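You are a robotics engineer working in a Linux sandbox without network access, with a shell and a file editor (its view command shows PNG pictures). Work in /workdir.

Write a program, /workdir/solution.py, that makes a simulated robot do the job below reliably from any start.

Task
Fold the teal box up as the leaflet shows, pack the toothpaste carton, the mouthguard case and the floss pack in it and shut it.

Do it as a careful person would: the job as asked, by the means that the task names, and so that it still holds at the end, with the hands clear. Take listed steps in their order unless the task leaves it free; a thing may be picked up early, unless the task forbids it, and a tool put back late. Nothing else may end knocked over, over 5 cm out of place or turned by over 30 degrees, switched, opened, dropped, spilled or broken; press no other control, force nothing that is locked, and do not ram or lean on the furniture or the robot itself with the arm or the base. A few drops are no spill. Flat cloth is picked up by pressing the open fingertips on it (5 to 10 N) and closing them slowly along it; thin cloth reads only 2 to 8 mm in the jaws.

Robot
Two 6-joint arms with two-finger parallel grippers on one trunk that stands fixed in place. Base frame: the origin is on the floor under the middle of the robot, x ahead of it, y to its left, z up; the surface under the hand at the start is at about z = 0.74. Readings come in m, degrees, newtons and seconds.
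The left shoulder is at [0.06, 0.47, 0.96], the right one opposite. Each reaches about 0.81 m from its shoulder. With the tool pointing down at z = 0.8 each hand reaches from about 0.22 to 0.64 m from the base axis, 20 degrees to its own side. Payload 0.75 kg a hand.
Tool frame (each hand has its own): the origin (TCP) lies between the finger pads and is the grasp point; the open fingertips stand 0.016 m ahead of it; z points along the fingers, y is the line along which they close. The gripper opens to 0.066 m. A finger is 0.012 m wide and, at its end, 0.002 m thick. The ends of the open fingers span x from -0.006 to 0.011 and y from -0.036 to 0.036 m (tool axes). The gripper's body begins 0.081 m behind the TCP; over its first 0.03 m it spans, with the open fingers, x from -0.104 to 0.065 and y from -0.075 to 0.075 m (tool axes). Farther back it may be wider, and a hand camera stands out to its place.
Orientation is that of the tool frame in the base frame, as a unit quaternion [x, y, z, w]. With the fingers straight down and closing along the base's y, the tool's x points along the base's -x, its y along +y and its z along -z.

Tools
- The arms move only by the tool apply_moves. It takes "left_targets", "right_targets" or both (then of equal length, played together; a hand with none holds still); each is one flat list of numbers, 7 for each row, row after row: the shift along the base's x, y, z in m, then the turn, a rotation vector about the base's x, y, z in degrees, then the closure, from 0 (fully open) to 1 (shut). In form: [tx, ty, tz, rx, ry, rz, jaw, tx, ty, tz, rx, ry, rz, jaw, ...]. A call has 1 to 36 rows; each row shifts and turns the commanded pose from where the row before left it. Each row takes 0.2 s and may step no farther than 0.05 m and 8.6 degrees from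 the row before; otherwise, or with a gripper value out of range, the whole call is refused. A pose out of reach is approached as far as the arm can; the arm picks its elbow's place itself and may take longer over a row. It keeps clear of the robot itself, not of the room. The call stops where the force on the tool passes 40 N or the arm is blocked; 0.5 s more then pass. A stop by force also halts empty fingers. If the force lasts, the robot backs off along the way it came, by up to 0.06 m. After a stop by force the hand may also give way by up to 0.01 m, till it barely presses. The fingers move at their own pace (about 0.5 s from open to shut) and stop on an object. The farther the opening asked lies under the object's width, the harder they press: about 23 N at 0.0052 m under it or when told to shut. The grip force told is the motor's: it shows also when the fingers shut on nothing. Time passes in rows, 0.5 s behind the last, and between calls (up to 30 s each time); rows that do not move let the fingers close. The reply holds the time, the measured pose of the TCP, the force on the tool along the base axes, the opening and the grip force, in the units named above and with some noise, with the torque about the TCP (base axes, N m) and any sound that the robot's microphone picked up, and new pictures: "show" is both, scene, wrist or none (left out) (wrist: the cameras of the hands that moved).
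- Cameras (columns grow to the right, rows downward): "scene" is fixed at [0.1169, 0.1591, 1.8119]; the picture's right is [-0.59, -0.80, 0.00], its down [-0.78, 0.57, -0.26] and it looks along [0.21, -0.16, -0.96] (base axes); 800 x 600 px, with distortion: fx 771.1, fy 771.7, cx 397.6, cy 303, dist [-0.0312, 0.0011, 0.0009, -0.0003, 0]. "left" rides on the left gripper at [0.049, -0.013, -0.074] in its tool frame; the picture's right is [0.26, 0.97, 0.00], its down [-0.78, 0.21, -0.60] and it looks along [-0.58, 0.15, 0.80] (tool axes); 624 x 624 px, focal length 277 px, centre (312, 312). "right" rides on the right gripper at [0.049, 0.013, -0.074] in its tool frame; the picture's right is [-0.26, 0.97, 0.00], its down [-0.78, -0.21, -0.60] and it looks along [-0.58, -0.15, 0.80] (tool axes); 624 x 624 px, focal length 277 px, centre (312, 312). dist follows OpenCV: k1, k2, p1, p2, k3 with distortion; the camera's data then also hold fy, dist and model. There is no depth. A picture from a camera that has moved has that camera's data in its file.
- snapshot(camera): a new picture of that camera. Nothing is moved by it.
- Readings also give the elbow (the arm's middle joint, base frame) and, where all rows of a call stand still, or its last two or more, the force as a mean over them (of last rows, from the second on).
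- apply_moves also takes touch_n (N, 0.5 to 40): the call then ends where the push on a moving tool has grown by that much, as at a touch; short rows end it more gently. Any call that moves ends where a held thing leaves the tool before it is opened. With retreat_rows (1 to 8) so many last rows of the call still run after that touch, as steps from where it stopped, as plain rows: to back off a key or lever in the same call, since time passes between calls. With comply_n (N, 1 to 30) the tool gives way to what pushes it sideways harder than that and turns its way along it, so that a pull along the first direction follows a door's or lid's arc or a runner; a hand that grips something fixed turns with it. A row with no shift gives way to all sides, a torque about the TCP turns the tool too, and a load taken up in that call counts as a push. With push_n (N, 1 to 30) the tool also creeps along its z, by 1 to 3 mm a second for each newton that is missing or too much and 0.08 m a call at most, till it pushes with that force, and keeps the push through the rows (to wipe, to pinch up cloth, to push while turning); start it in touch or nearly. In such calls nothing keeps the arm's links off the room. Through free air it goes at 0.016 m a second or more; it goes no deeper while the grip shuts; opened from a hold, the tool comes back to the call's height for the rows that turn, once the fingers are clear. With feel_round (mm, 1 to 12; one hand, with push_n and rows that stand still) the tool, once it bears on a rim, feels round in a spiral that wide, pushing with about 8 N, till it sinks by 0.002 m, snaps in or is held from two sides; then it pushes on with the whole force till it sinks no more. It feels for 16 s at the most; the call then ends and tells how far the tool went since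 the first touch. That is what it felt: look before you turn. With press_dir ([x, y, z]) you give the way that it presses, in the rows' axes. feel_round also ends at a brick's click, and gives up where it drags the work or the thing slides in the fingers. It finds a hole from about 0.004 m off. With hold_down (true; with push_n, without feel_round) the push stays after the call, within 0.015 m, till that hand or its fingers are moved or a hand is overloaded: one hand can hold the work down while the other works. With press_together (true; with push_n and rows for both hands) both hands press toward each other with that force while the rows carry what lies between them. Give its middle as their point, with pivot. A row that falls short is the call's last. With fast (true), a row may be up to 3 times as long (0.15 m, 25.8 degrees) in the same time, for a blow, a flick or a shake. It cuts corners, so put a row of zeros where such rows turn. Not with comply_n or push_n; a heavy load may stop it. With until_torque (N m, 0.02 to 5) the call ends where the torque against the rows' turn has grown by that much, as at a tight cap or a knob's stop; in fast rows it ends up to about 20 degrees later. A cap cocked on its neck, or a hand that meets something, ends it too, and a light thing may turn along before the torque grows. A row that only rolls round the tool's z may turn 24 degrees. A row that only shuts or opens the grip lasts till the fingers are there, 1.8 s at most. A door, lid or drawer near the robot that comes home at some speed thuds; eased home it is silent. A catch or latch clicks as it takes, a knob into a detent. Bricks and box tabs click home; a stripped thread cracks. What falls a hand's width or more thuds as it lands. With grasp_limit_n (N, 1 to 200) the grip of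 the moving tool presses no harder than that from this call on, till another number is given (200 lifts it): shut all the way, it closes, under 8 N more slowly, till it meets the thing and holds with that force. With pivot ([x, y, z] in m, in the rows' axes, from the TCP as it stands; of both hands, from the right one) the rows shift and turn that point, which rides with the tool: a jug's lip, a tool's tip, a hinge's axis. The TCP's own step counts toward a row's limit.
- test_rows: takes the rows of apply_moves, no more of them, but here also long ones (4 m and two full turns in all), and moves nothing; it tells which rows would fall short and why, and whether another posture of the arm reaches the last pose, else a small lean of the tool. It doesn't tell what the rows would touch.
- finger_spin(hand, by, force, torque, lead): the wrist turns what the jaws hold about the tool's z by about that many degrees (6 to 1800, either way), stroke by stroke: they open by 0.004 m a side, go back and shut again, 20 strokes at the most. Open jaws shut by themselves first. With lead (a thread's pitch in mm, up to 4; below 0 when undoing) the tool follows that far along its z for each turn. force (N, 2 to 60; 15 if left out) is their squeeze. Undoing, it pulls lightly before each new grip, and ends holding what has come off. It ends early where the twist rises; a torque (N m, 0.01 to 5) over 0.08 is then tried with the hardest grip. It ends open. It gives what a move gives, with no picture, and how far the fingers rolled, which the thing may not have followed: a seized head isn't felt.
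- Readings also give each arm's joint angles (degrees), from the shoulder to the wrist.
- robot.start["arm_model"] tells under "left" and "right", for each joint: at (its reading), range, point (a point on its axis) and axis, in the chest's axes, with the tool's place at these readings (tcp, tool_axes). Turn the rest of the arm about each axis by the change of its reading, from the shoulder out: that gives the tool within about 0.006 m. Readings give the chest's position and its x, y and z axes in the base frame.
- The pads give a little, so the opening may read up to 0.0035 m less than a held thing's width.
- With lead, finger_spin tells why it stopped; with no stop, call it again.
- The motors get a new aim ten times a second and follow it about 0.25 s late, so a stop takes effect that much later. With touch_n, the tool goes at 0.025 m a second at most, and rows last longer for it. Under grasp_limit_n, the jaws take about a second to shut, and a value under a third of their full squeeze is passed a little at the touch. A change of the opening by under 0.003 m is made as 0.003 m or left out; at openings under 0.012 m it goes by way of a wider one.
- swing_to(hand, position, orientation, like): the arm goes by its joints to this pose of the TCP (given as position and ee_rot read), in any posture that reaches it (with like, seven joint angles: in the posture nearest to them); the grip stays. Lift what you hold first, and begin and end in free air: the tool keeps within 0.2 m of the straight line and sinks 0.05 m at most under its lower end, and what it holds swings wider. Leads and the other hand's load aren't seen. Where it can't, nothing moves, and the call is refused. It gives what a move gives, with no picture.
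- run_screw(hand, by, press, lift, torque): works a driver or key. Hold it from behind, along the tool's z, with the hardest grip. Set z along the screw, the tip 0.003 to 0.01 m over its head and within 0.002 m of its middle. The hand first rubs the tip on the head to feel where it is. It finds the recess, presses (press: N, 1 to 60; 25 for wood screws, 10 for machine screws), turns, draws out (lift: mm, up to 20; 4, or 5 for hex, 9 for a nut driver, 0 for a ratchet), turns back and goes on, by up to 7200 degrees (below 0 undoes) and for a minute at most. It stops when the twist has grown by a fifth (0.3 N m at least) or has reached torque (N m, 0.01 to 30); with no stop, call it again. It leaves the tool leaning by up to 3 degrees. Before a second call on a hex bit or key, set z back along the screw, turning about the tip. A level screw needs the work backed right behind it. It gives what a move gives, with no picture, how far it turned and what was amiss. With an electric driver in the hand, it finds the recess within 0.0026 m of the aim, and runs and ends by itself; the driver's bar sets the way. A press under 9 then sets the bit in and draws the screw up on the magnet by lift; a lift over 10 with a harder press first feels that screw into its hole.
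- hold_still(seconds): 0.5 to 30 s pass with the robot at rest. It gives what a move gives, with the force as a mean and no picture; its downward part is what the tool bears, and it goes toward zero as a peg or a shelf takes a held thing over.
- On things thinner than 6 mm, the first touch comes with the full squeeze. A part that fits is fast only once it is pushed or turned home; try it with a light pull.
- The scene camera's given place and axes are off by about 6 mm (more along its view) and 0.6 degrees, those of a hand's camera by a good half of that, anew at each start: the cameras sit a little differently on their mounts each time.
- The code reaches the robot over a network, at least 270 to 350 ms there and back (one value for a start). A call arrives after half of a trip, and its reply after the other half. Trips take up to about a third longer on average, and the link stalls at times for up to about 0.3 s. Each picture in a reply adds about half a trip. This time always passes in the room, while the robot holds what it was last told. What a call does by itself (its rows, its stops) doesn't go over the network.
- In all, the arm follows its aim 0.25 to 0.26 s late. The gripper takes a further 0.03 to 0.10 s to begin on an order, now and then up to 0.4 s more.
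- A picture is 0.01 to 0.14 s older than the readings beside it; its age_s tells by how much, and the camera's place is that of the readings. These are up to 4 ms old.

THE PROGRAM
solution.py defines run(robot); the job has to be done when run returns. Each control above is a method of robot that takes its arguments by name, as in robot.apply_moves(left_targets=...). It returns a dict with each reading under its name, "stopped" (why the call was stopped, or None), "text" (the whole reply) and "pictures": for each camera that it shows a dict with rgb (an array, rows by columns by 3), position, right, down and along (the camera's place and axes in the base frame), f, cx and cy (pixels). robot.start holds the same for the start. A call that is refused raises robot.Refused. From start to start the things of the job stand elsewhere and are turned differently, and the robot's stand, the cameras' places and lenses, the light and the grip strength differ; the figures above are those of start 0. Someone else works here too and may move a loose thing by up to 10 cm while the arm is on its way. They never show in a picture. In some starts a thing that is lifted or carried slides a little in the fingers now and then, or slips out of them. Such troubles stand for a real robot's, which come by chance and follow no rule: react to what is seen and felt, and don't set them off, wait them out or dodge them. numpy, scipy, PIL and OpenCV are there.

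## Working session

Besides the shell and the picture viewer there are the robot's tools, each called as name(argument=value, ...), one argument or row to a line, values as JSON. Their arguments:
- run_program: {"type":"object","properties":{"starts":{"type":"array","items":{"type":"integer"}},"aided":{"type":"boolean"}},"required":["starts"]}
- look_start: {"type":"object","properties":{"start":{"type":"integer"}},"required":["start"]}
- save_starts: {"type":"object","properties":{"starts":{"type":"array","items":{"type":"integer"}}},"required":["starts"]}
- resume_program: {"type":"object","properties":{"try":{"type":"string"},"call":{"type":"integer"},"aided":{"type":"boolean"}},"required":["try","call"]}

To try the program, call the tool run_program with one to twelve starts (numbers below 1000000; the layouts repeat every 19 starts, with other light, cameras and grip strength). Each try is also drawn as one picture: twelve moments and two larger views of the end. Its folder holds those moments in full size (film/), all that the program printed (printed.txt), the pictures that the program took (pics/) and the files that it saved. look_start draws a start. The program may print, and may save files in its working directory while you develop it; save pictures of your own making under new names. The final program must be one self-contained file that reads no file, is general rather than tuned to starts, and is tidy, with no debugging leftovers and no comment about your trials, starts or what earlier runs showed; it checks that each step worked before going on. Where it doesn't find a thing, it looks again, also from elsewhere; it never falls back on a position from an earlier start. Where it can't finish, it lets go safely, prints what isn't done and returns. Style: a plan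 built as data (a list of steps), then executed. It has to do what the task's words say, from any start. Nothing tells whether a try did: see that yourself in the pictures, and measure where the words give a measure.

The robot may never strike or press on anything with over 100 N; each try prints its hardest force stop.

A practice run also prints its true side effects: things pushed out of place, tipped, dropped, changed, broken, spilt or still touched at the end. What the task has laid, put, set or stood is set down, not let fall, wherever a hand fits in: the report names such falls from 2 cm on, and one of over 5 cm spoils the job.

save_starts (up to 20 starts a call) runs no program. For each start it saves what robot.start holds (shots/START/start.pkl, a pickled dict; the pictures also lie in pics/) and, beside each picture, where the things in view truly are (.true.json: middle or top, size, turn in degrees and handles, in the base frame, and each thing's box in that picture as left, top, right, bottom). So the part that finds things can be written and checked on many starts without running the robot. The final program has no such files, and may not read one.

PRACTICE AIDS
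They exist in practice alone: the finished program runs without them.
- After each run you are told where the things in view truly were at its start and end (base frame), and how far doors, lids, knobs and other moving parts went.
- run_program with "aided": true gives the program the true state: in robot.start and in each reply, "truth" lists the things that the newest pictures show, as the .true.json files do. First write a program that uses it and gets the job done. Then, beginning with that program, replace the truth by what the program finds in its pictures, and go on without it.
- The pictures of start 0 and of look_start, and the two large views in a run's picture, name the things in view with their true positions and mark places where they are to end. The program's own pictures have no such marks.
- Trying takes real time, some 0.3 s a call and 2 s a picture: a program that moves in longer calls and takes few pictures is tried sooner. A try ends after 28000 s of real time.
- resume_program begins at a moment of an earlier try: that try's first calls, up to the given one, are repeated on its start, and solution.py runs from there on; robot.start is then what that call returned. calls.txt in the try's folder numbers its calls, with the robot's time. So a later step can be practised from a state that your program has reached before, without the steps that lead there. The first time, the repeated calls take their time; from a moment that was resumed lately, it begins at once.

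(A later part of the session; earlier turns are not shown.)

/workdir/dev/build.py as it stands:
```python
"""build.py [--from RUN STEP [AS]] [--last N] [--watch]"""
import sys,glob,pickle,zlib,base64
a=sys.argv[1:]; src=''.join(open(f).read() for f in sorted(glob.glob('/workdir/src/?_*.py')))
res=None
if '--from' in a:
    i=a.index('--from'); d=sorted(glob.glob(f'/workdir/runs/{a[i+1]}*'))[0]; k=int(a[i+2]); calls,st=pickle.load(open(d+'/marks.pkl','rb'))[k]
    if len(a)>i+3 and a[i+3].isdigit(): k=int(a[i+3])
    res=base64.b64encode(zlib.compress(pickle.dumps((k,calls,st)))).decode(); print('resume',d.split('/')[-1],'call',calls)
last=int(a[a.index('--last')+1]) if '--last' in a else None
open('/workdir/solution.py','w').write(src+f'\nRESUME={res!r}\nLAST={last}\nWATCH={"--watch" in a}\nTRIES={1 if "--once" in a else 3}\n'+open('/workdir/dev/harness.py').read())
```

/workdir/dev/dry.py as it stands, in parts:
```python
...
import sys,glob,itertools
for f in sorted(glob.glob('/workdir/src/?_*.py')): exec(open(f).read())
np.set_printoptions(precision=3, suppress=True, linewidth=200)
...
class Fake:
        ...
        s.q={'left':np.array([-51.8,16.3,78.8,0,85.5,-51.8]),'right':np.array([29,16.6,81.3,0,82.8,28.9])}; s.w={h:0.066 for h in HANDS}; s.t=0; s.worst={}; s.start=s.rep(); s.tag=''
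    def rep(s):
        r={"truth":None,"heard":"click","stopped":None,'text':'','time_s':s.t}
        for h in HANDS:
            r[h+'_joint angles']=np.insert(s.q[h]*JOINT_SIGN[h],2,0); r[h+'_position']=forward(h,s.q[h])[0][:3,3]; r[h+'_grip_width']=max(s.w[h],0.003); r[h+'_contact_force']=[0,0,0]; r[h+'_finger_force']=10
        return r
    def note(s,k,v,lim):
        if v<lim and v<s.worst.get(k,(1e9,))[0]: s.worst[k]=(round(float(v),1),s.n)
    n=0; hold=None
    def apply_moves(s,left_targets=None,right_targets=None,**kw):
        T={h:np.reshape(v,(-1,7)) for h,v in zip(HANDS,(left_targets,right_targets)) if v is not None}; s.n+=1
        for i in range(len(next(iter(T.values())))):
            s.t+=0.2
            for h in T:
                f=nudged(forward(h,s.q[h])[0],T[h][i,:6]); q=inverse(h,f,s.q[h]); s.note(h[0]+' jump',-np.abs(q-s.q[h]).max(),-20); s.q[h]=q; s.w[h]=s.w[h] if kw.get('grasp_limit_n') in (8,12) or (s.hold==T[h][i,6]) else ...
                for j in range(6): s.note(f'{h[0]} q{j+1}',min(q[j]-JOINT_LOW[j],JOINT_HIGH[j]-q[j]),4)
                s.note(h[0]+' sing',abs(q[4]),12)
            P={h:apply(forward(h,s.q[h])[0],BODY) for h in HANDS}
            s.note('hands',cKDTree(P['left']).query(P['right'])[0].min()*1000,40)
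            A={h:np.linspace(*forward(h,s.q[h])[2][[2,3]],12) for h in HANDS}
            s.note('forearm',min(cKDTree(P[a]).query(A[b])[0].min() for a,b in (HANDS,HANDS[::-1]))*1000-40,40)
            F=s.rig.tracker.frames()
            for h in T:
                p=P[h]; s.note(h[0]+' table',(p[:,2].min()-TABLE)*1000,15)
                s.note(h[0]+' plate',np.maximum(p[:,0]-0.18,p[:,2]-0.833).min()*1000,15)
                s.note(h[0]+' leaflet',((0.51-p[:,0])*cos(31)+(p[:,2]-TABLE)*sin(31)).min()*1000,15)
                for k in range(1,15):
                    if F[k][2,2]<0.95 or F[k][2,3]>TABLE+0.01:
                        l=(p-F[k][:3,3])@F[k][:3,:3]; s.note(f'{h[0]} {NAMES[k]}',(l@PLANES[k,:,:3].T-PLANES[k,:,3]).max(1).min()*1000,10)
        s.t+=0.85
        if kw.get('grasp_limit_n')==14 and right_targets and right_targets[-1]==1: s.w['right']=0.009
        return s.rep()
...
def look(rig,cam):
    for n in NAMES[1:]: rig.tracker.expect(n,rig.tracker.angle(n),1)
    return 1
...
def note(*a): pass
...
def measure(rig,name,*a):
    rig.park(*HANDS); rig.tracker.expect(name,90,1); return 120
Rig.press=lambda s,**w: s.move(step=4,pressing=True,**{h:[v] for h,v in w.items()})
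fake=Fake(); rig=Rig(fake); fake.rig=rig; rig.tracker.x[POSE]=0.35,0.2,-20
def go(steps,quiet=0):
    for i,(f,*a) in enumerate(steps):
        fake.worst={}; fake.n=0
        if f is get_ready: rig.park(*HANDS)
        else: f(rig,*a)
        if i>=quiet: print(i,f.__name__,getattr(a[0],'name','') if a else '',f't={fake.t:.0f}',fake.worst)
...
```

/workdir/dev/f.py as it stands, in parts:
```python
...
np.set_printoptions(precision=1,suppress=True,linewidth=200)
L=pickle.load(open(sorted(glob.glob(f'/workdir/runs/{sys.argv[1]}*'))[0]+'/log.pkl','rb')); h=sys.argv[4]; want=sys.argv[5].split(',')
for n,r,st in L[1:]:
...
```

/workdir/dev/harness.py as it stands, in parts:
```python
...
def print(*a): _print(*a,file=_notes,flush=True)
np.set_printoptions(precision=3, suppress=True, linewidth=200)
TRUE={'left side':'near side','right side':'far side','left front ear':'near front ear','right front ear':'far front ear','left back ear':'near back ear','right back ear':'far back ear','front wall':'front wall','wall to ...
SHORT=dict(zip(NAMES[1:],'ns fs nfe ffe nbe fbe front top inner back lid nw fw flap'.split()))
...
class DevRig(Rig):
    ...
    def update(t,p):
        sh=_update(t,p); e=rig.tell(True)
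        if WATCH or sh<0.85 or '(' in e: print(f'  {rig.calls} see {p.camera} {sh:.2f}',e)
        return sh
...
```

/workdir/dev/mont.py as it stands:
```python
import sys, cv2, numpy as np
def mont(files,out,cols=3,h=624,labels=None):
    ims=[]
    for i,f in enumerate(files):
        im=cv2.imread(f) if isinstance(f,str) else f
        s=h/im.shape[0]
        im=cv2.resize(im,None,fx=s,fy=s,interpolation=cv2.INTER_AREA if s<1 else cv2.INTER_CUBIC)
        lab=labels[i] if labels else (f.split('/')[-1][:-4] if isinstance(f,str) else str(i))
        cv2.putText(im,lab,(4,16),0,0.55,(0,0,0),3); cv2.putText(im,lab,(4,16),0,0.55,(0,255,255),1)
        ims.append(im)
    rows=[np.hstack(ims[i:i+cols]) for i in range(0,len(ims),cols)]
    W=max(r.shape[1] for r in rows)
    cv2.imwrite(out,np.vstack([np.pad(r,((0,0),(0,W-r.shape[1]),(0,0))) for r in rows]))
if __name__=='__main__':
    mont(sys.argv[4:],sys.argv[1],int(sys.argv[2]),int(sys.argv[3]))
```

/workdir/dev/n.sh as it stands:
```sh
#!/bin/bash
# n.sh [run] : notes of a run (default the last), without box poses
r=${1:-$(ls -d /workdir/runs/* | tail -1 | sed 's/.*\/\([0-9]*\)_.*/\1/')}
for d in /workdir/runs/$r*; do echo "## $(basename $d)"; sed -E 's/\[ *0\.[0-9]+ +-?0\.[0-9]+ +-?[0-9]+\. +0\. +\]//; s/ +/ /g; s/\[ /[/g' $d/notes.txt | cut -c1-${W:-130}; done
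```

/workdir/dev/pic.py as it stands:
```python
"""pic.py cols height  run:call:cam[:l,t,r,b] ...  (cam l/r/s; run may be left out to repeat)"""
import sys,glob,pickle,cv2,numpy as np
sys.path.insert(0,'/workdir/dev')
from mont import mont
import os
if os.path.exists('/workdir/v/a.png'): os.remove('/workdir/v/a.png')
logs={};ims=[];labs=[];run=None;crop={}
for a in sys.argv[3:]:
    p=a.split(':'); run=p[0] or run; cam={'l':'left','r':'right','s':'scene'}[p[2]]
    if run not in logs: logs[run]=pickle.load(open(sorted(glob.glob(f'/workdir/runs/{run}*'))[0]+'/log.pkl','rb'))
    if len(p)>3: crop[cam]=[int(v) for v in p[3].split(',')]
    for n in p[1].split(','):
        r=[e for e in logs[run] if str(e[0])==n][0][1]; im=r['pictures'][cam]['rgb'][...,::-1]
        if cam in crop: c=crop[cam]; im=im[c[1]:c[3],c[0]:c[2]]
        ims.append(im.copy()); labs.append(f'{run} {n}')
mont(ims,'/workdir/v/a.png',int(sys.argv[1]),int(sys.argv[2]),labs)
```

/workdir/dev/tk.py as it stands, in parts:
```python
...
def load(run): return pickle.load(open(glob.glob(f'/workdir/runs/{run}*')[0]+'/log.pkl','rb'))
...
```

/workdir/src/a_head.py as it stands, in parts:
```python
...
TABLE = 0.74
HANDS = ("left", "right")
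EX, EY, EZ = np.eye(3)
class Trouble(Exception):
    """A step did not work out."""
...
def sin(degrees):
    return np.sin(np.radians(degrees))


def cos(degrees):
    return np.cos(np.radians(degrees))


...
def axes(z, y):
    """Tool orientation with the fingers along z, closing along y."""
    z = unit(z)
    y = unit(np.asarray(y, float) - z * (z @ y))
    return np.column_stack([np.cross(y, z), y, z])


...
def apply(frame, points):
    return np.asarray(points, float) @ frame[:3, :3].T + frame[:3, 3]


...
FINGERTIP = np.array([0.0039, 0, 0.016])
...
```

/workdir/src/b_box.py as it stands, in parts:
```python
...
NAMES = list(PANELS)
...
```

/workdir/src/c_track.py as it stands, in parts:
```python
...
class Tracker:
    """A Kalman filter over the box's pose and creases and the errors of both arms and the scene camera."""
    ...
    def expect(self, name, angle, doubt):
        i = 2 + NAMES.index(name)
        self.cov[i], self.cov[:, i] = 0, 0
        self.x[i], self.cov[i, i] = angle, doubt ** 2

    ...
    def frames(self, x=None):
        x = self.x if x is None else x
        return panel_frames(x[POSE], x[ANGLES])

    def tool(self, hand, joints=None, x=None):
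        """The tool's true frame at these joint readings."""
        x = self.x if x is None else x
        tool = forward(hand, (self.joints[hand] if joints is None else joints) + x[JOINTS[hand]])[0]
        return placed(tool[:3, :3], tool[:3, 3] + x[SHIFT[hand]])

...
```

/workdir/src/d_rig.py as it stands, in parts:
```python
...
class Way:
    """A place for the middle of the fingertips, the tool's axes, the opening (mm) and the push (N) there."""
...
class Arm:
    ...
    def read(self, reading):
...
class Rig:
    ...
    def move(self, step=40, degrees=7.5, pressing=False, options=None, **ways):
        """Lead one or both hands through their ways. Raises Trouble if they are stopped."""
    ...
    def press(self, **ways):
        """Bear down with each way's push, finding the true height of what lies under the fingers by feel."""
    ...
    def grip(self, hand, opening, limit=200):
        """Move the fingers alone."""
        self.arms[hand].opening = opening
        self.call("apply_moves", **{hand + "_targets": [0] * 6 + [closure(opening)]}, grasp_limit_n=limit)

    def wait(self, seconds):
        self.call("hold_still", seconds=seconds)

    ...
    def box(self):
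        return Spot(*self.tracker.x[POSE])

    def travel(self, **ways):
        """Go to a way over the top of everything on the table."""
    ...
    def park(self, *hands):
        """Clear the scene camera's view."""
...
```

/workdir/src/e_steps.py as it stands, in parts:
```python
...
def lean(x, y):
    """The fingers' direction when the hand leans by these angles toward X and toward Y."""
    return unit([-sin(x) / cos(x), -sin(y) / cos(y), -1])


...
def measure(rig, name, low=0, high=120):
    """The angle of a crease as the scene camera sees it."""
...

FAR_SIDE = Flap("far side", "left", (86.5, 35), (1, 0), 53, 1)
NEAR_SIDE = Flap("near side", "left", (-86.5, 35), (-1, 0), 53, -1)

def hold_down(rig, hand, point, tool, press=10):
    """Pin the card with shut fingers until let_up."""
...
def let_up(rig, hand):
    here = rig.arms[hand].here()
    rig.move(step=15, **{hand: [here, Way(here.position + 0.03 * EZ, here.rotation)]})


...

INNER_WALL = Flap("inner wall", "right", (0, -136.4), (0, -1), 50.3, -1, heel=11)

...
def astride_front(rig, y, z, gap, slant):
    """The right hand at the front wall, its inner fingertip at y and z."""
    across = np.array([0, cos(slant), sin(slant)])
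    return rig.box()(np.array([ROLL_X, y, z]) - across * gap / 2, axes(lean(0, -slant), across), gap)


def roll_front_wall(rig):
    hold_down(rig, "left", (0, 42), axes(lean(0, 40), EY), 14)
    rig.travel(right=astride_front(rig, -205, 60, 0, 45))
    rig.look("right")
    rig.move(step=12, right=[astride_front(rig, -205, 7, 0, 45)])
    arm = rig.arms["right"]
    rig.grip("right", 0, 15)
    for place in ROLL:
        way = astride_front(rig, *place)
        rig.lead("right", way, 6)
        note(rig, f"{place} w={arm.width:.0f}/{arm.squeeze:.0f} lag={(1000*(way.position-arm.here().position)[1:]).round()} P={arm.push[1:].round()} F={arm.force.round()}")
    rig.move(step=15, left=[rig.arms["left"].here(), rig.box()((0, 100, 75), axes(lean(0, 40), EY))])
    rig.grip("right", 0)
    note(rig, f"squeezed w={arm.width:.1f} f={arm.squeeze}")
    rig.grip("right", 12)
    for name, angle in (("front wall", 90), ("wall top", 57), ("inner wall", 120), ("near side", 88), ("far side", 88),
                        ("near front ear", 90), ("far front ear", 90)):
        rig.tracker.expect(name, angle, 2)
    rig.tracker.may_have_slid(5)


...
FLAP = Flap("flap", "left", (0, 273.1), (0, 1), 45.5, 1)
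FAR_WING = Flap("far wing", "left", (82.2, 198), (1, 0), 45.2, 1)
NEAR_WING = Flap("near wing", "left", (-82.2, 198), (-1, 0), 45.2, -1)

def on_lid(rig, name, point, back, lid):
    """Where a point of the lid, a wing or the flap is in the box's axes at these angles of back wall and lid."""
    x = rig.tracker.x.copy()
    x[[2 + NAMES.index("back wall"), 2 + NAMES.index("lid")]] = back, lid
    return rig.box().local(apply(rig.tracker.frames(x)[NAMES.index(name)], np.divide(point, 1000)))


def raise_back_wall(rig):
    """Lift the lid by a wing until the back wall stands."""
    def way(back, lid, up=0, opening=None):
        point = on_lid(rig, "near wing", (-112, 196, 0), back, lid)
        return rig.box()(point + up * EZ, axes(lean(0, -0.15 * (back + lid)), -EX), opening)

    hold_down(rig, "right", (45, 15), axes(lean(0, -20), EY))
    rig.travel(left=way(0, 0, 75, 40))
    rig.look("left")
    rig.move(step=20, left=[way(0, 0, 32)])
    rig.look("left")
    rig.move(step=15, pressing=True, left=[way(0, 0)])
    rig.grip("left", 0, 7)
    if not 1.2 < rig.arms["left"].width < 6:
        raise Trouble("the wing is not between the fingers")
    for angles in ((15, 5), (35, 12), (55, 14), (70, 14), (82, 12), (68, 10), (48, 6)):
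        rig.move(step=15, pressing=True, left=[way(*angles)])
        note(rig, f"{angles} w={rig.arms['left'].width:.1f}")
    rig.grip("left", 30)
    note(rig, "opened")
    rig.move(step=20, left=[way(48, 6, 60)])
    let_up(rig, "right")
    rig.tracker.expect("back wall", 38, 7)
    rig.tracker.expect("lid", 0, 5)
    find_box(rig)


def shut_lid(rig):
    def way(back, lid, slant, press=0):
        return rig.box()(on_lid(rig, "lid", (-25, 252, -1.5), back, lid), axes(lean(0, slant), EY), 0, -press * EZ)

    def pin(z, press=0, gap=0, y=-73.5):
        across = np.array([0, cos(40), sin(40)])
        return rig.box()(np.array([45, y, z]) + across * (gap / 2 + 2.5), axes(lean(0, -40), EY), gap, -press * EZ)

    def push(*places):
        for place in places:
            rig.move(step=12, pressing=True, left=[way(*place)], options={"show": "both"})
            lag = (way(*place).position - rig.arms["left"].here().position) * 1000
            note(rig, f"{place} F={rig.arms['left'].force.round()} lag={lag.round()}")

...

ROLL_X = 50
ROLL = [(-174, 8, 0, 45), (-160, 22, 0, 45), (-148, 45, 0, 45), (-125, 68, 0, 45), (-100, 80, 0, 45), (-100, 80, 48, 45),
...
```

```bash
cd /workdir && W=170 dev/n.sh 047; python3 dev/pic.py 3 400 047:682,683,684:s:100,150,560,560 047:682,683,684:l
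```

```text
## 047_start0
== 19 shut_lid call 674 t=1278.1
 676 see right 0.88 d[1. 0.2 -0.1] ns=88 fs=88(90) nbe=79 fbe=79 front=90 top=77(90) inner=102(90) back=19(29) lid=10(-5) fw=91(93)
 681 (45, 5, 55) F=[-0. 2. -11.] lag=[0. 0. -2.] ns=88 fs=88 nfe=91 nbe=79 fbe=80 front=90 top=77 inner=102 back=19 lid=38 nw=91 fw=91 flap=97
 682 (65, 15, 55) F=[-2. 2. -4.] lag=[-1. 3. -4.] fbe=83 lid=60
 683 (78, 30, 50) F=[-8. 9. 2.] lag=[0. 1. -2.] nbe=86 fbe=86 lid=64
 684 (84, 45, 45) F=[-15. 24. 23.] lag=[-3. 8. -35.] [0.362 0. 3. 10. ] nbe=108 fbe=108 top=83 inner=96
685 STOP stopped in row 3 (left hand): the force on the tool passed its limit at 40 N (the readings are from after the stop); the commanded pose is now the mea
 685 TROUBLE stopped in row 3 (left hand): the force on the tool passed its limit at 40 N (th ['shut_lid', 'push', 'move'] [0.363 0. 4. 12. ] nbe=120 fbe=120 top=86 inner
```

View /workdir/v/a.png

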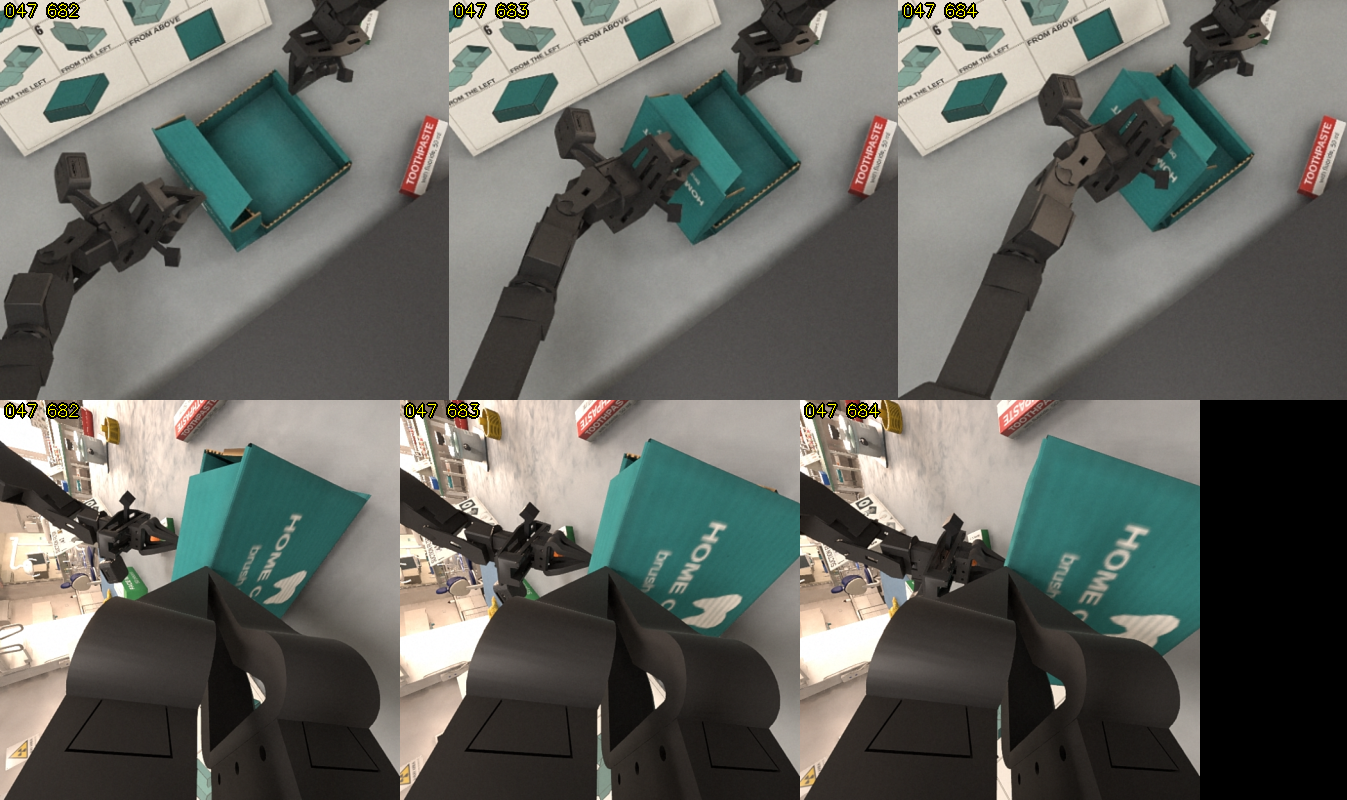

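```bash
cd /workdir && cat > dev/w1.py <<'E'
import sys,glob,pickle
for f in sorted(glob.glob('/workdir/src/?_*.py')): exec(open(f).read())
np.set_printoptions(precision=1,suppress=True,linewidth=200)
TRUE={'left side':'near side','right side':'far side','left front ear':'near front ear','right front ear':'far front ear','left back ear':'near back ear','right back ear':'far back ear','front wall':'front wall','wall top':'wall top','inner wall':'inner wall','back wall':'back wall','lid':'lid','left lid wing':'near wing','right lid wing':'far wing','lid flap':'flap'}
L=pickle.load(open(sorted(glob.glob(f'/workdir/runs/{sys.argv[1]}*'))[0]+'/log.pkl','rb')); h=sys.argv[4]; panel=NAMES.index(sys.argv[5])
known={}
for (n,r,_),(_,_,st) in zip(L[1:],L[2:]):
    for t in r.get('truth') or []:
        if t['name'][9:] in TRUE: known[TRUE[t['name'][9:]]]=t['now']
    if int(sys.argv[2])<=n<=int(sys.argv[3]) and h+'_position' in r:
        T=Tracker(); T.__dict__.update(st['tracker']); x=T.x.copy()
        for k,v in known.items(): x[2+NAMES.index(k)]=v
        F=T.frames(x)[panel]; tip=apply(T.tool(h),FINGERTIP); goal=apply(T.tool(h,st['arms'][h]['goal']),FINGERTIP)
        print(n,'on panel',(tip-F[:3,3])@F[:3,:3]*1000,'lag',(goal-tip)*1000,'F',np.round(r[h+'_contact_force']),'b,l',known.get('back wall'),known.get('lid'),'w',r[h+'_grip_width']*1000,r[h+'_finger_force'])
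E
python3 dev/w1.py 046 660 668 left "near wing"
```

```text
660 on panel [-111.7  195.     2.1] lag [-2.1  0.9  0.4] F [-0. -2.  5.] b,l 0.0 -0.0 w 39.9 0.0
661 on panel [-109.9  196.2    0.4] lag [ -0.5 -16.2  36.8] F [ 1. -2.  6.] b,l -0.0 0.0 w 2.4 7.2
662 on panel [-110.9  194.8    0.6] lag [  0.6 -36.4  36.6] F [ -1.   1. -13.] b,l 15.7 3.3 w 2.7 8.1
663 on panel [-115.9  196.6    2.8] lag [ -0.2 -42.7  23. ] F [-7. 13. -7.] b,l 23.2 24.4 w 2.7 8.0
664 on panel [-116.5  194.7   -0.2] lag [  0.9 -32.3   4.9] F [-8. 16. -4.] b,l 50.3 16.7 w 2.6 6.0
665 on panel [-123.3  192.6   -1.5] lag [  1.8 -23.8  -1.2] F [-11.  19.   0.] b,l 63.6 14.1 w 2.8 6.7
666 on panel [-129.3  191.2   -2.4] lag [ 0.5 29.7  3.4] F [-11.  21.   0.] b,l 73.2 10.8 w 2.9 6.6
667 on panel [-198.9  129.7    0.1] lag [-1.8 10.4  0.9] F [-5.  9. -3.] b,l 18.9 9.9 w 0.1 0.1
668 on panel [-202.2  140.5    1.9] lag [ -4.9  48.4 -16.9] F [  9. -17.  -1.] b,l 18.9 9.9 w 0.1 0.0
```

```bash
cd /workdir && python3 - <<'E'
s=open('src/e_steps.py').read()
a=s.index('def raise_back_wall'); b=s.index('ROLL_X = 50')
new='''def raise_back_wall(rig):
    """Lift the lid by a wing until the back wall stands."""
    def way(back, lid, up=0, opening=None):
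        point = on_lid(rig, "near wing", (-110, 189, 0), back, lid)
        return rig.box()(point + up * EZ, axes(lean(0, 8 - 0.5 * (back + lid)), -EX), opening)

    hold_down(rig, "right", (58, 10), axes(lean(18, -20), EY))
    rig.travel(left=way(0, 0, 75, 40))
    rig.look("left")
    rig.move(step=20, left=[way(0, 0, 32)])
    rig.look("left")
    rig.move(step=15, pressing=True, left=[way(0, 0)])
    rig.grip("left", 0, 12)
    if not 1.2 < rig.arms["left"].width < 6:
        raise Trouble("the wing is not between the fingers")
    for angles in ((15, 3), (35, 6), (55, 8), (72, 8), (85, 8), (94, 8), (72, 6), (50, 4)):
        rig.move(step=15, pressing=True, left=[way(*angles)], options={"show": "both"})
        note(rig, f"{angles} w={rig.arms['left'].width:.1f}")
    rig.grip("left", 24)
    note(rig, "opened")
    here = rig.arms["left"].here()
    rig.move(step=20, left=[Way(here.position - 0.06 * here.rotation[:, 2], here.rotation)])
    let_up(rig, "right")
    rig.tracker.expect("back wall", 38, 12)
    rig.tracker.expect("lid", 0, 12)
    rig.tracker.expect("back wall", measure(rig, "back wall", 0, 70), 9)


def shut_lid(rig):
    def way(back, lid, reach, slant, press=0):
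        point = on_lid(rig, "lid", (-25, 129.6 + reach, -1.5), back, lid)
        return rig.box()(point, axes(lean(0, slant), EY), 0, -press * EZ)

    def pin(z, press=0, gap=0, y=-73.5):
        across = np.array([0, cos(40), sin(40)])
        return rig.box()(np.array([45, y, z]) + across * (gap / 2 + 2.5), axes(lean(0, -40), EY), gap, -press * EZ)

    def push(*places):
        for place in places:
            rig.move(step=12, pressing=True, left=[way(*place)], options={"show": "both"})
            lag = (way(*place).position - rig.arms["left"].here().position) * 1000
            note(rig, f"{place} F={rig.arms['left'].force.round()} lag={lag.round()}")
            if np.linalg.norm(lag) > 16:
                raise Trouble("the lid jams")

    rig.travel(right=pin(100))
    rig.look("right")
    rig.move(step=15, right=[pin(64)])
    rig.press(right=pin(56, 8))
    start = way(20, 0, 122, 52)
    rig.travel(left=Way(start.position + [0, 0.07, 0.02], start.rotation, 0))
    rig.move(left=[start])
    push((45, 8, 122, 52), (62, 18, 122, 50), (75, 16, 70, 50), (85, 16, 35, 50), (94, 18, 30, 48), (94, 30, 35, 45), (93, 44, 50, 42),
         (91, 57, 80, 38), (90, 66, 115, 35), (90, 72, 122, 35))
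    rig.move(step=4, pressing=True, right=[pin(56, 8, 15)], options={"show": "both"})
    note(rig, "horn")
    push((90, 76, 122, 35), (90, 79, 122, 35))
    rig.move(step=8, right=[pin(56, 4), pin(60), pin(75, y=-110)], options={"show": "both"})
    note(rig, "away")
    push((90, 84, 122, 30), (90, 90, 122, 30), *((90, 90, 122, 30, press) for press in (5, 10, 15)))
    let_up(rig, "left")
    rig.look("scene")
    note(rig, "up")
    rig.park(*HANDS)
    rig.wait(5)
    rig.look("scene")
    note(rig, "end")


'''
open('src/e_steps.py','w').write(s[:a]+new+s[b:])
E
python3 dev/dry.py 18; python3 dev/build.py --from 046 18 --once
```

```text
resume 046_start0 call 650Traceback (most recent call last):
  File "/workdir/dev/dry.py", line 68, in <module>
    if __name__=='__main__': go(PLAN,int(sys.argv[1]) if len(sys.argv)>1 else 0)
                             ~~^^^^^^^^^^^^^^^^^^^^^^^^^^^^^^^^^^^^^^^^^^^^^^^^^
  File "/workdir/dev/dry.py", line 66, in go
    else: f(rig,*a)
          ~^^^^^^^^
  File "<string>", line 381, in raise_back_wall
Trouble: the wing is not between the fingers
```

```bash
cd /workdir && python3 - <<'E'
s=open('dev/dry.py').read()
s=s.replace("s.w[h]=s.w[h] if kw.get('grasp_limit_n') in (8,12) or","pinch=kw.get('grasp_limit_n') in (8,12) and T[h][i,6]<1; s.w[h]=s.w[h] if pinch or").replace("s.hold=T[h][i,6] if kw.get('grasp_limit_n') in (8,12) or","s.hold=T[h][i,6] if pinch or")
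s=s.replace("            F=s.rig.tracker.frames()\n","            x=s.rig.tracker.x.copy()\n            if s.lid is not None: x[12:14]=s.lid\n            F=s.rig.tracker.frames(x); last=i==len(next(iter(T.values())))-1\n")
s=s.replace("if F[k][2,2]<0.95 or F[k][2,3]>TABLE+0.01:","if (F[k][2,2]<0.95 or F[k][2,3]>TABLE+0.01) and (k<10 or last or s.lid is None):")
s=s.replace("    n=0; hold=None","    n=0; hold=None; lid=None")
s=s.replace("fake=Fake();","_on_lid=on_lid\ndef on_lid(rig,name,point,back,lid):\n    fake.lid=(back,lid); return _on_lid(rig,name,point,back,lid)\nfake=Fake();")
s=s.replace("rig.park(*HANDS); rig.tracker.expect(name,90,1); return 120","rig.park(*HANDS); rig.tracker.expect(name,90,1); return 40 if name=='back wall' else 120")
s=s.replace("fake.worst={}; fake.n=0","fake.worst={}; fake.n=0; fake.lid=None")
open('dev/dry.py','w').write(s)
E
python3 dev/dry.py 18
```

```text
18 raise_back_wall  t=841 {'r q3': (-0.7, 1), 'r leaflet': (-16.5, 3), 'r q2': (1.3, 18), 'r wall top': (9.6, 18), 'l q5': (-14.1, 13), 'l q2': (-6.3, 13), 'l q3': (-23.8, 13), 'forearm': (21.0, 13), 'l flap': (5.5, 13), 'l jump': (-30.1, 14)}
19 shut_lid  t=892 {'hands': (24.8, 18)}
```

```bash
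cd /workdir && python3 - <<'E'
s=open('src/e_steps.py').read()
s=s.replace("8 - 0.5 * (back + lid)","8 - 0.43 * (back + lid)").replace('(58, 10), axes(lean(18, -20), EY)','(50, 5), axes(lean(0, -20), EY)')
s=s.replace("((15, 3), (35, 6), (55, 8), (72, 8), (85, 8), (94, 8), (72, 6), (50, 4))","((15, 3), (35, 6), (55, 6), (70, 6), (80, 6), (60, 4), (42, 2))")
open('src/e_steps.py','w').write(s)
E
python3 dev/dry.py 18; python3 dev/build.py --from 046 18 --once
```

```text
18 raise_back_wall  t=839 {'hands': (27.0, 12), 'forearm': (34.4, 12)}
19 shut_lid  t=891 {'hands': (24.8, 18)}
resume 046_start0 call 650
```

resume_program(
  try="046_start0",
  call=650,
  aided=true,
)

```text
start 0: the program ran to its end; ended at 1343 s after 53 calls; force stops 0; side effects: none; picture: runs/048_start0/film.png
truly, at the start (base frame, m): teal box middle [0.332, 0.114, 0.741], turned -10.0 degrees; toothpaste carton middle [0.253, -0.136, 0.753], turned -16.0 degrees; teal box inside top [0.332, 0.116, 0.743], turned -10.0 degrees; mouthguard case middle [0.487, -0.256, 0.752], turned 124.0 degrees; floss pack middle [0.434, -0.159, 0.75], turned -126.0 degrees; teal box back wall middle [0.35, 0.216, 0.741], turned to -0.0 degrees (shut 90.0, open 0.0); teal box front wall middle [0.313, 0.013, 0.741], turned to -0.0 degrees (shut 90.0, open 0.0); teal box left side middle [0.22, 0.134, 0.741], turned to -0.0 degrees (shut 90.0, open 0.0); teal box right side middle [0.443, 0.094, 0.741], turned to -0.0 degrees (shut 90.0, open 0.0); teal box wall top middle [0.308, -0.017, 0.741], turned to -0.0 degrees (shut 90.0, open 0.0); teal box left back ear middle [0.239, 0.235, 0.741], turned to 0.0 degrees (shut 90.0, open 0.0); teal box right back ear middle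 [0.461, 0.195, 0.741], turned to 0.0 degrees (shut 90.0, open 0.0); teal box left front ear middle [0.202, 0.034, 0.741], turned to -0.0 degrees (shut 90.0, open 0.0); teal box right front ear middle [0.425, -0.007, 0.741], turned to -0.0 degrees (shut 90.0, open 0.0); teal box inner wall middle [0.303, -0.046, 0.741], turned to -0.0 degrees (shut 90.0, open 0.0); teal box lid middle [0.367, 0.313, 0.741], turned to 0.0 degrees (shut 90.0, open 0.0)
truly, at the end (base frame, m): teal box middle [0.356, 0.001, 0.742], turned 2.0 degrees; toothpaste carton middle [0.224, -0.175, 0.753], turned -57.0 degrees; teal box inside top [0.356, 0.002, 0.743], turned 2.0 degrees; mouthguard case middle [0.497, -0.268, 0.752], turned 121.0 degrees; floss pack middle [0.447, -0.23, 0.75], turned -52.0 degrees; new sieve middle [0.3, -0.7, 0.766], turned -90.0 degrees
truly, parts that move: teal box back wall turns from 90 (shut) to 0 (open) degrees: -0 at the start, -0 to 90.5 on the way, 86.7 at the end; teal box front wall turns from 90 (shut) to 0 (open) degrees: -0 at the start, -0 to 90.5 on the way, 89.5 at the end; teal box left side turns from 90 (shut) to 0 (open) degrees: -0 at the start, -0 to 89.6 on the way, 89.6 at the end; teal box right side turns from 90 (shut) to 0 (open) degrees: -0 at the start, -0 to 89.6 on the way, 89.6 at the end; teal box wall top turns from 90 (shut) to 0 (open) degrees: -0 at the start, -0 to 85.7 on the way, 80.4 at the end; teal box left back ear turns from 90 (shut) to 0 (open) degrees: 0 at the start, 0 to 90.1 on the way, 89.4 at the end; teal box right back ear turns from 90 (shut) to 0 (open) degrees: 0 at the start, 0 to 90.1 on the way, 90.1 at the end; teal box left front ear turns from 90 (shut) to 0 (open) degrees: -0 at the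 start, -0 to 90.8 on the way, 89.6 at the end
```

```bash
cd /workdir && W=150 dev/n.sh 048; tail -5 runs/048_start0/printed.txt; python3 - <<'E'
import cv2
im=cv2.imread('/workdir/runs/048_start0/film.png'); print(im.shape)
h=im.shape[0]; cv2.imwrite('/workdir/v/a.png',im[int(h*0.6):])
E
```

```text
## 048_start0
== 18 raise_back_wall call 650 t=1230.3
 652 see right 1.00 d[3.6 4. -0.1] ns=89 fs=89 nbe=79 fbe=78 front=90 top=86(90) inner=94(90) fw=91(93)
 657 see left 0.89 d[3.6 3. -0.1] ns=89 fs=89 nbe=79 fbe=78 front=90 top=86(90) inner=94(90) nw=91 fw=91(93) flap=96(98)
 659 see left 0.93 d[3.6 3. -0.1] ns=89 fs=89 nbe=79 fbe=78 front=90 top=86(90) inner=94(90) nw=91 fw=91(93) flap=96(98)
 662 (15, 3) w=2.4 ns=89 fs=89 nbe=79 fbe=78 front=90 top=86 inner=94 back=16 nw=90 fw=91 flap=96
 663 (35, 6) w=2.4 [0.357 0.001 2. 2. ] top=80 inner=99 back=23 lid=19
 664 (55, 6) w=2.3 nbe=86 fbe=86 top=78 inner=101 back=53 lid=7
 665 (70, 6) w=2.3 nbe=88 fbe=88 back=70
 666 (80, 6) w=2.3 back=80 lid=4
 667 (60, 4) w=2.3 back=56 lid=10
 668 (42, 2) w=2.4 nbe=84 fbe=84 back=39
 669 opened nbe=82 fbe=82 back=30 lid=8
 673 see scene 0.87 d[2.7 1.2 -0.1] top=78(90) inner=101(90)
 673 measured back wall 34.0 
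== 19 shut_lid call 673 t=None
 675 see right 0.94 d[2.7 1.2 -0.1] top=78(90) inner=101(90)
 680 (45, 8, 122, 52) F=[-0. 1. -8.] lag=[-2. 1. -2.] nfe=91 fbe=86 back=45 lid=12
 681 (62, 18, 122, 50) F=[-6. 7. -1.] lag=[-3. -2. -2.] fbe=88 back=65 lid=14
 682 (75, 16, 70, 50) F=[-8. 8. 4.] lag=[-2. -2. 1.] nbe=88 back=76 lid=16
 683 (85, 16, 35, 50) F=[-7. 10. 5.] lag=[-3. -2. -0.] fbe=89 back=86
 684 (94, 18, 30, 48) F=[-7. 11. 4.] lag=[-4. -3. -1.] nbe=90 back=90 lid=26
 685 (94, 30, 35, 45) F=[-8. 13. 5.] lag=[-4. -5. 1.] lid=35
 686 (93, 44, 50, 42) F=[-7. 12. 5.] lag=[-3. -4. -1.] lid=45
 687 (91, 57, 80, 38) F=[-9. 12. 4.] lag=[-4. -2. -1.] lid=57
 688 (90, 66, 115, 35) F=[-9. 13. 2.] lag=[-4. -1. -1.] lid=64
 689 (90, 72, 122, 35) F=[-8. 14. 3.] lag=[-3. -2. -3.] lid=70
 690 horn top=80 inner=99 flap=112
 691 (90, 76, 122, 35) F=[-8. 12. 4.] lag=[-3. -1. -5.] lid=74 flap=114
 692 (90, 79, 122, 35) F=[-8. 12. 5.] lag=[-3. -1. -6.] lid=76 flap=119
 693 away [0.358 0. 1. 0. ] flap=97
 694 (90, 84, 122, 30) F=[-9. 12. 3.] lag=[-2. 0. -4.] [0.358 0. 1. 0. ] lid=81
 695 (90, 90, 122, 30) F=[-5. 7. 5.] lag=[-2. -0. -4.] lid=87
 696 (90, 90, 122, 30, 5) F=[3. -2. 6.] lag=[-1. -0. 3.] lid=90
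 697 (90, 90, 122, 30, 10) F=[-3. 7. 12.] lag=[0. -3. 8.] lid=92
 698 (90, 90, 122, 30, 15) F=[-8. 13. 18.] lag=[-0. -3. 8.] 
 700 see scene 0.89 d[2.7 1.3 1. ] nbe=89(79) fbe=90(79) top=80(90) inner=99(90) back=87(34) lid=82(0)
 700 up back=87 lid=82
 703 see scene 0.85 d[3.7 2.4 -0.1] nbe=89(79) fbe=90(79) top=80(90) inner=99(90)
 703 end 
== 20 END call 703 [0.36 0.003 1.95 ]
(1000, 1280, 3)
```

View /workdir/v/a.png

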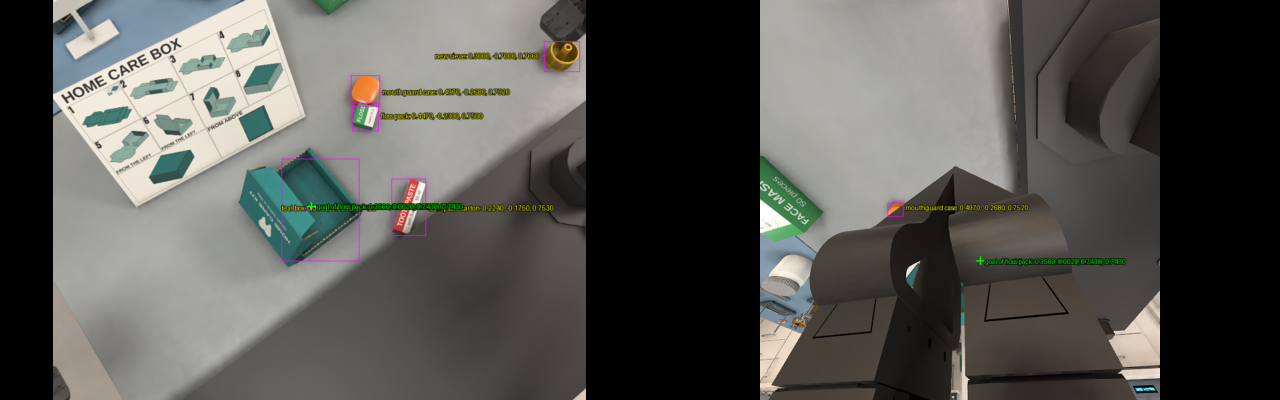

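```bash
cd /workdir && python3 - <<'E'
import pickle
L=pickle.load(open('/workdir/runs/048_start0/log.pkl','rb'))
for n,r,st in L[1:]:
    if n>=693:
        print(n,r['args'][0],r.get('time_s'),r.get('heard'),{t['name'][9:]:t.get('now') for t in r.get('truth') or [] if 'teal box ' in t['name']})
E
python3 dev/pic.py 3 380 048:695,698,700,703:s:200,180,520,460 048:693:r 048:698:l; cat runs/048_start0/printed.txt | tail -5
```

```text
693 apply_moves 1320.7 None {'lid flap': 97.4, 'lid': 76.6, 'wall top': 80.4, 'inner wall': 98.7, 'front wall': 89.5, 'left lid wing': 90.8, 'left side': 88.7, 'right side': 88.7, 'back wall': 89.9}
694 apply_moves 1322.3 None {'lid flap': 96.6, 'lid': 81.2, 'wall top': 80.4, 'inner wall': 98.7, 'front wall': 89.5, 'left lid wing': 90.8, 'left side': 88.8, 'right side': 88.8, 'back wall': 90.1}
695 apply_moves 1323.9 None {'wall top': 80.4, 'lid': 86.9, 'lid flap': 96.5, 'inner wall': 98.7, 'front wall': 89.5, 'left front ear': 89.6, 'left lid wing': 90.8, 'left side': 89.1, 'right side': 89.1, 'back wall': 90.4}
696 apply_moves 1325.3 None {'wall top': 80.4, 'lid': 90.1, 'lid flap': 96.5, 'inner wall': 98.7, 'front wall': 89.5, 'left front ear': 89.6, 'left lid wing': 90.8, 'left side': 89.2, 'right side': 89.2, 'back wall': 90.4}
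697 apply_moves 1326.8 None {'wall top': 80.4, 'lid': 92.4, 'lid flap': 97.0, 'inner wall': 98.7, 'front wall': 89.5, 'left front ear': 89.6, 'left lid wing': 90.8, 'left side': 89.5, 'right side': 89.5, 'back wall': 90.5}
698 apply_moves 1328.2 None {'wall top': 80.4, 'lid': 92.4, 'lid flap': 97.1, 'inner wall': 98.7, 'front wall': 89.5, 'left front ear': 89.6, 'left lid wing': 90.8, 'left side': 89.5, 'right side': 89.5, 'back wall': 90.5}
699 apply_moves 1330.5 None {'lid flap': 96.6, 'lid': 82.5, 'wall top': 80.4, 'inner wall': 98.7, 'front wall': 89.5, 'left front ear': 89.6, 'left lid wing': 90.8, 'left side': 89.6, 'right side': 89.6, 'back wall': 86.7}
700 snapshot None None {'lid flap': 96.6, 'lid': 82.3, 'wall top': 80.4, 'inner wall': 98.7, 'front wall': 89.5, 'left front ear': 89.6, 'left lid wing': 90.8, 'left side': 89.6, 'right side': 89.6, 'back wall': 86.7, 'left back ear': 89.4}
701 apply_moves 1335.9 None {}
702 hold_still 1341.8 None {}
703 snapshot None None {'inside': None}
```

View /workdir/v/a.png

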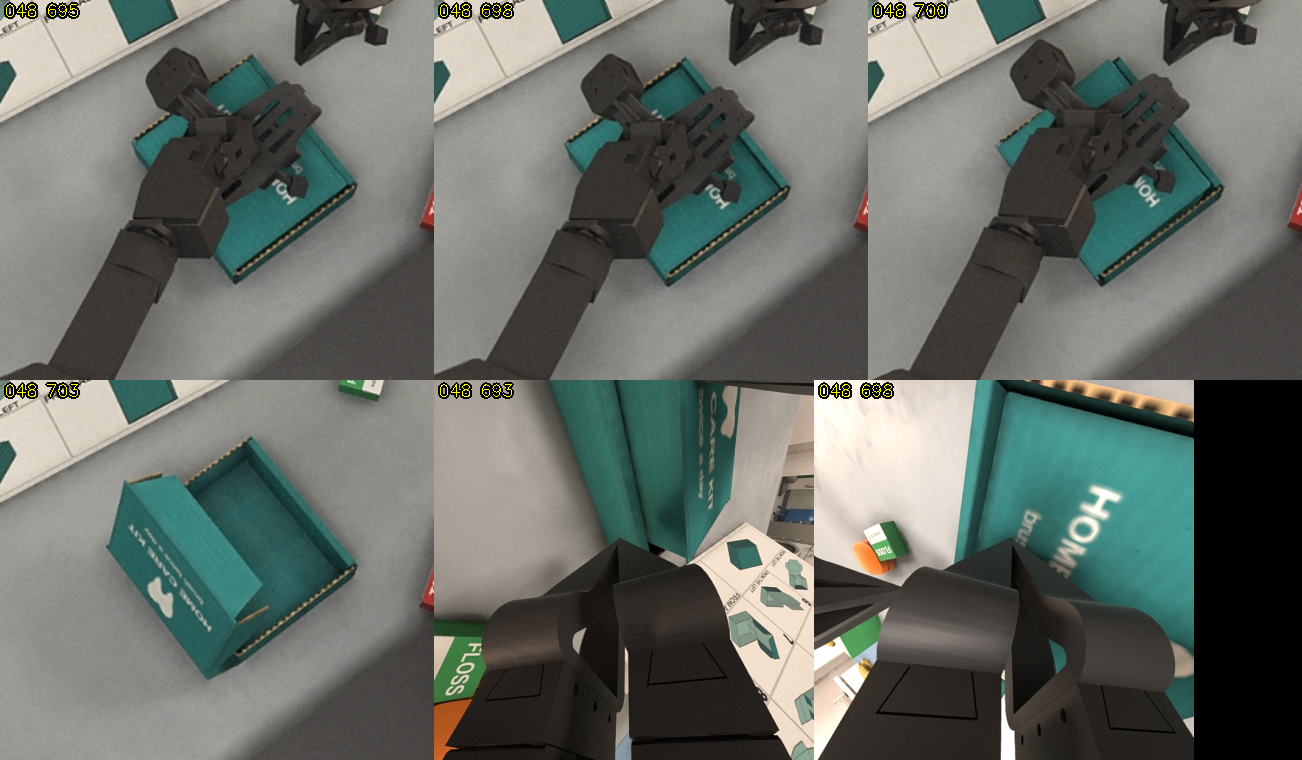

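```bash
cd /workdir && python3 - <<'E'
import pickle,glob
for r in ('035','038','041','043','044'):
    d=glob.glob(f'/workdir/runs/{r}*')[0]; print(r,{k:v[0] for k,v in pickle.load(open(d+'/marks.pkl','rb')).items()})
E
W=120 dev/n.sh 044 | grep -v see | head -60
```

```text
035 {6: 200, 7: 237, 8: 251, 9: 288}
038 {9: 288, 10: 327, 11: 362}
041 {10: 327, 11: 358}
043 {11: 358, 12: 382}
044 {11: 358, 12: 383, 13: 392, 14: 462, 15: 557, 16: 566, 17: 636}
## 044_start0
== 11 click_tabs call 358 t=695.3
374 HEARD click, click
== 12 shift_box call 383 t=None
== 13 fold_up call 392 t=None
 408 w 53.5 2:53/11 8:53/11 11:53/10 14:52/11 17:52/10 24:43/9 33:42/11 42:42/10 ns=89 fs=89 nfe=90 ffe=90 nbe=79 fbe=79
 412 rest 22 flap=19
 424 w 56.9 2:56/7 8:55/7 11:54/6 14:54/7 17:53/6 24:46/6 33:39/7 42:35/4 flap=67
 428 rest 32 flap=32
 434 sweep 0,66.0:66/0 
 436 sweep 0,44:45/0 
 438 sweep 0,26:27/3 flap=54
 440 sweep 0,7:9/3 flap=78
 441 sweep 46,7:5/0 flap=128
 449 sweep 15,66.0:65/0 flap=72
 451 sweep 20,45:45/0 flap=96
 453 sweep 35,30:30/0 flap=126
 455 sweep 42,18:17/0 flap=151
 457 sweep 42,5:9/14 flap=164
 462 measured flap 96.0 flap=97
== 14 fold_up call 462 t=None
 476 w 58.1 2:58/10 8:57/10 11:57/11 14:57/10 17:56/11 24:34/0 fw=10
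 480 rest 7 
 490 w 57.0 2:57/7 8:56/6 11:56/7 14:55/7 17:55/6 24:49/2 fw=37
 494 rest 12 fw=18
 508 w 51.4 2:51/7 8:50/7 11:50/6 14:49/7 17:49/6 24:44/4 33:40/7 42:40/7 fw=63
 512 rest 30 fw=31
 521 w 47.0 2:40/3 8:30/3 11:29/1 fw=78
 525 rest 30 fw=40
 530 sweep 0,66.0:66/0 
 532 sweep 0,44:44/2 
 534 sweep 0,26:28/4 fw=61
 536 sweep 0,7:10/10 fw=83
 537 sweep 46,7:6/0 fw=129
 544 sweep 15,66.0:65/0 fw=73
 546 sweep 20,45:45/0 fw=84
 548 sweep 35,30:29/0 fw=116
 550 sweep 42,18:17/0 fw=140
 552 sweep 42,5:10/14 fw=157
 557 measured far wing 95.0 fw=91
== 15 shift_box call 557 t=None
== 16 fold_up call 566 t=None
 582 w 52.5 2:52/10 8:52/11 11:52/10 14:51/11 17:51/10 24:50/12 33:42/11 42:42/11 top=86 inner=93 nw=46
 586 rest 23 nw=19
 598 w 50.8 2:50/7 8:50/7 11:49/7 14:49/7 17:48/7 24:47/7 33:44/6 42:41/5 nw=73
 602 rest 37 nw=35
 608 sweep 0,66.0:66/0 
 610 sweep 0,44:44/1 
 612 sweep 0,26:28/4 nw=54
 614 sweep 0,7:8/4 nw=81
 615 sweep 46,7:6/0 nw=128
 623 sweep 15,66.0:65/0 nw=72
 625 sweep 20,45:47/0 nw=84
 627 sweep 35,30:28/0 nw=117
 629 sweep 42,18:17/0 nw=142
 631 sweep 42,5:10/13 nw=158
 636 measured near wing 91.0 nw=91
== 17 END call 636 [0.412 -0.042 -0.301]
```

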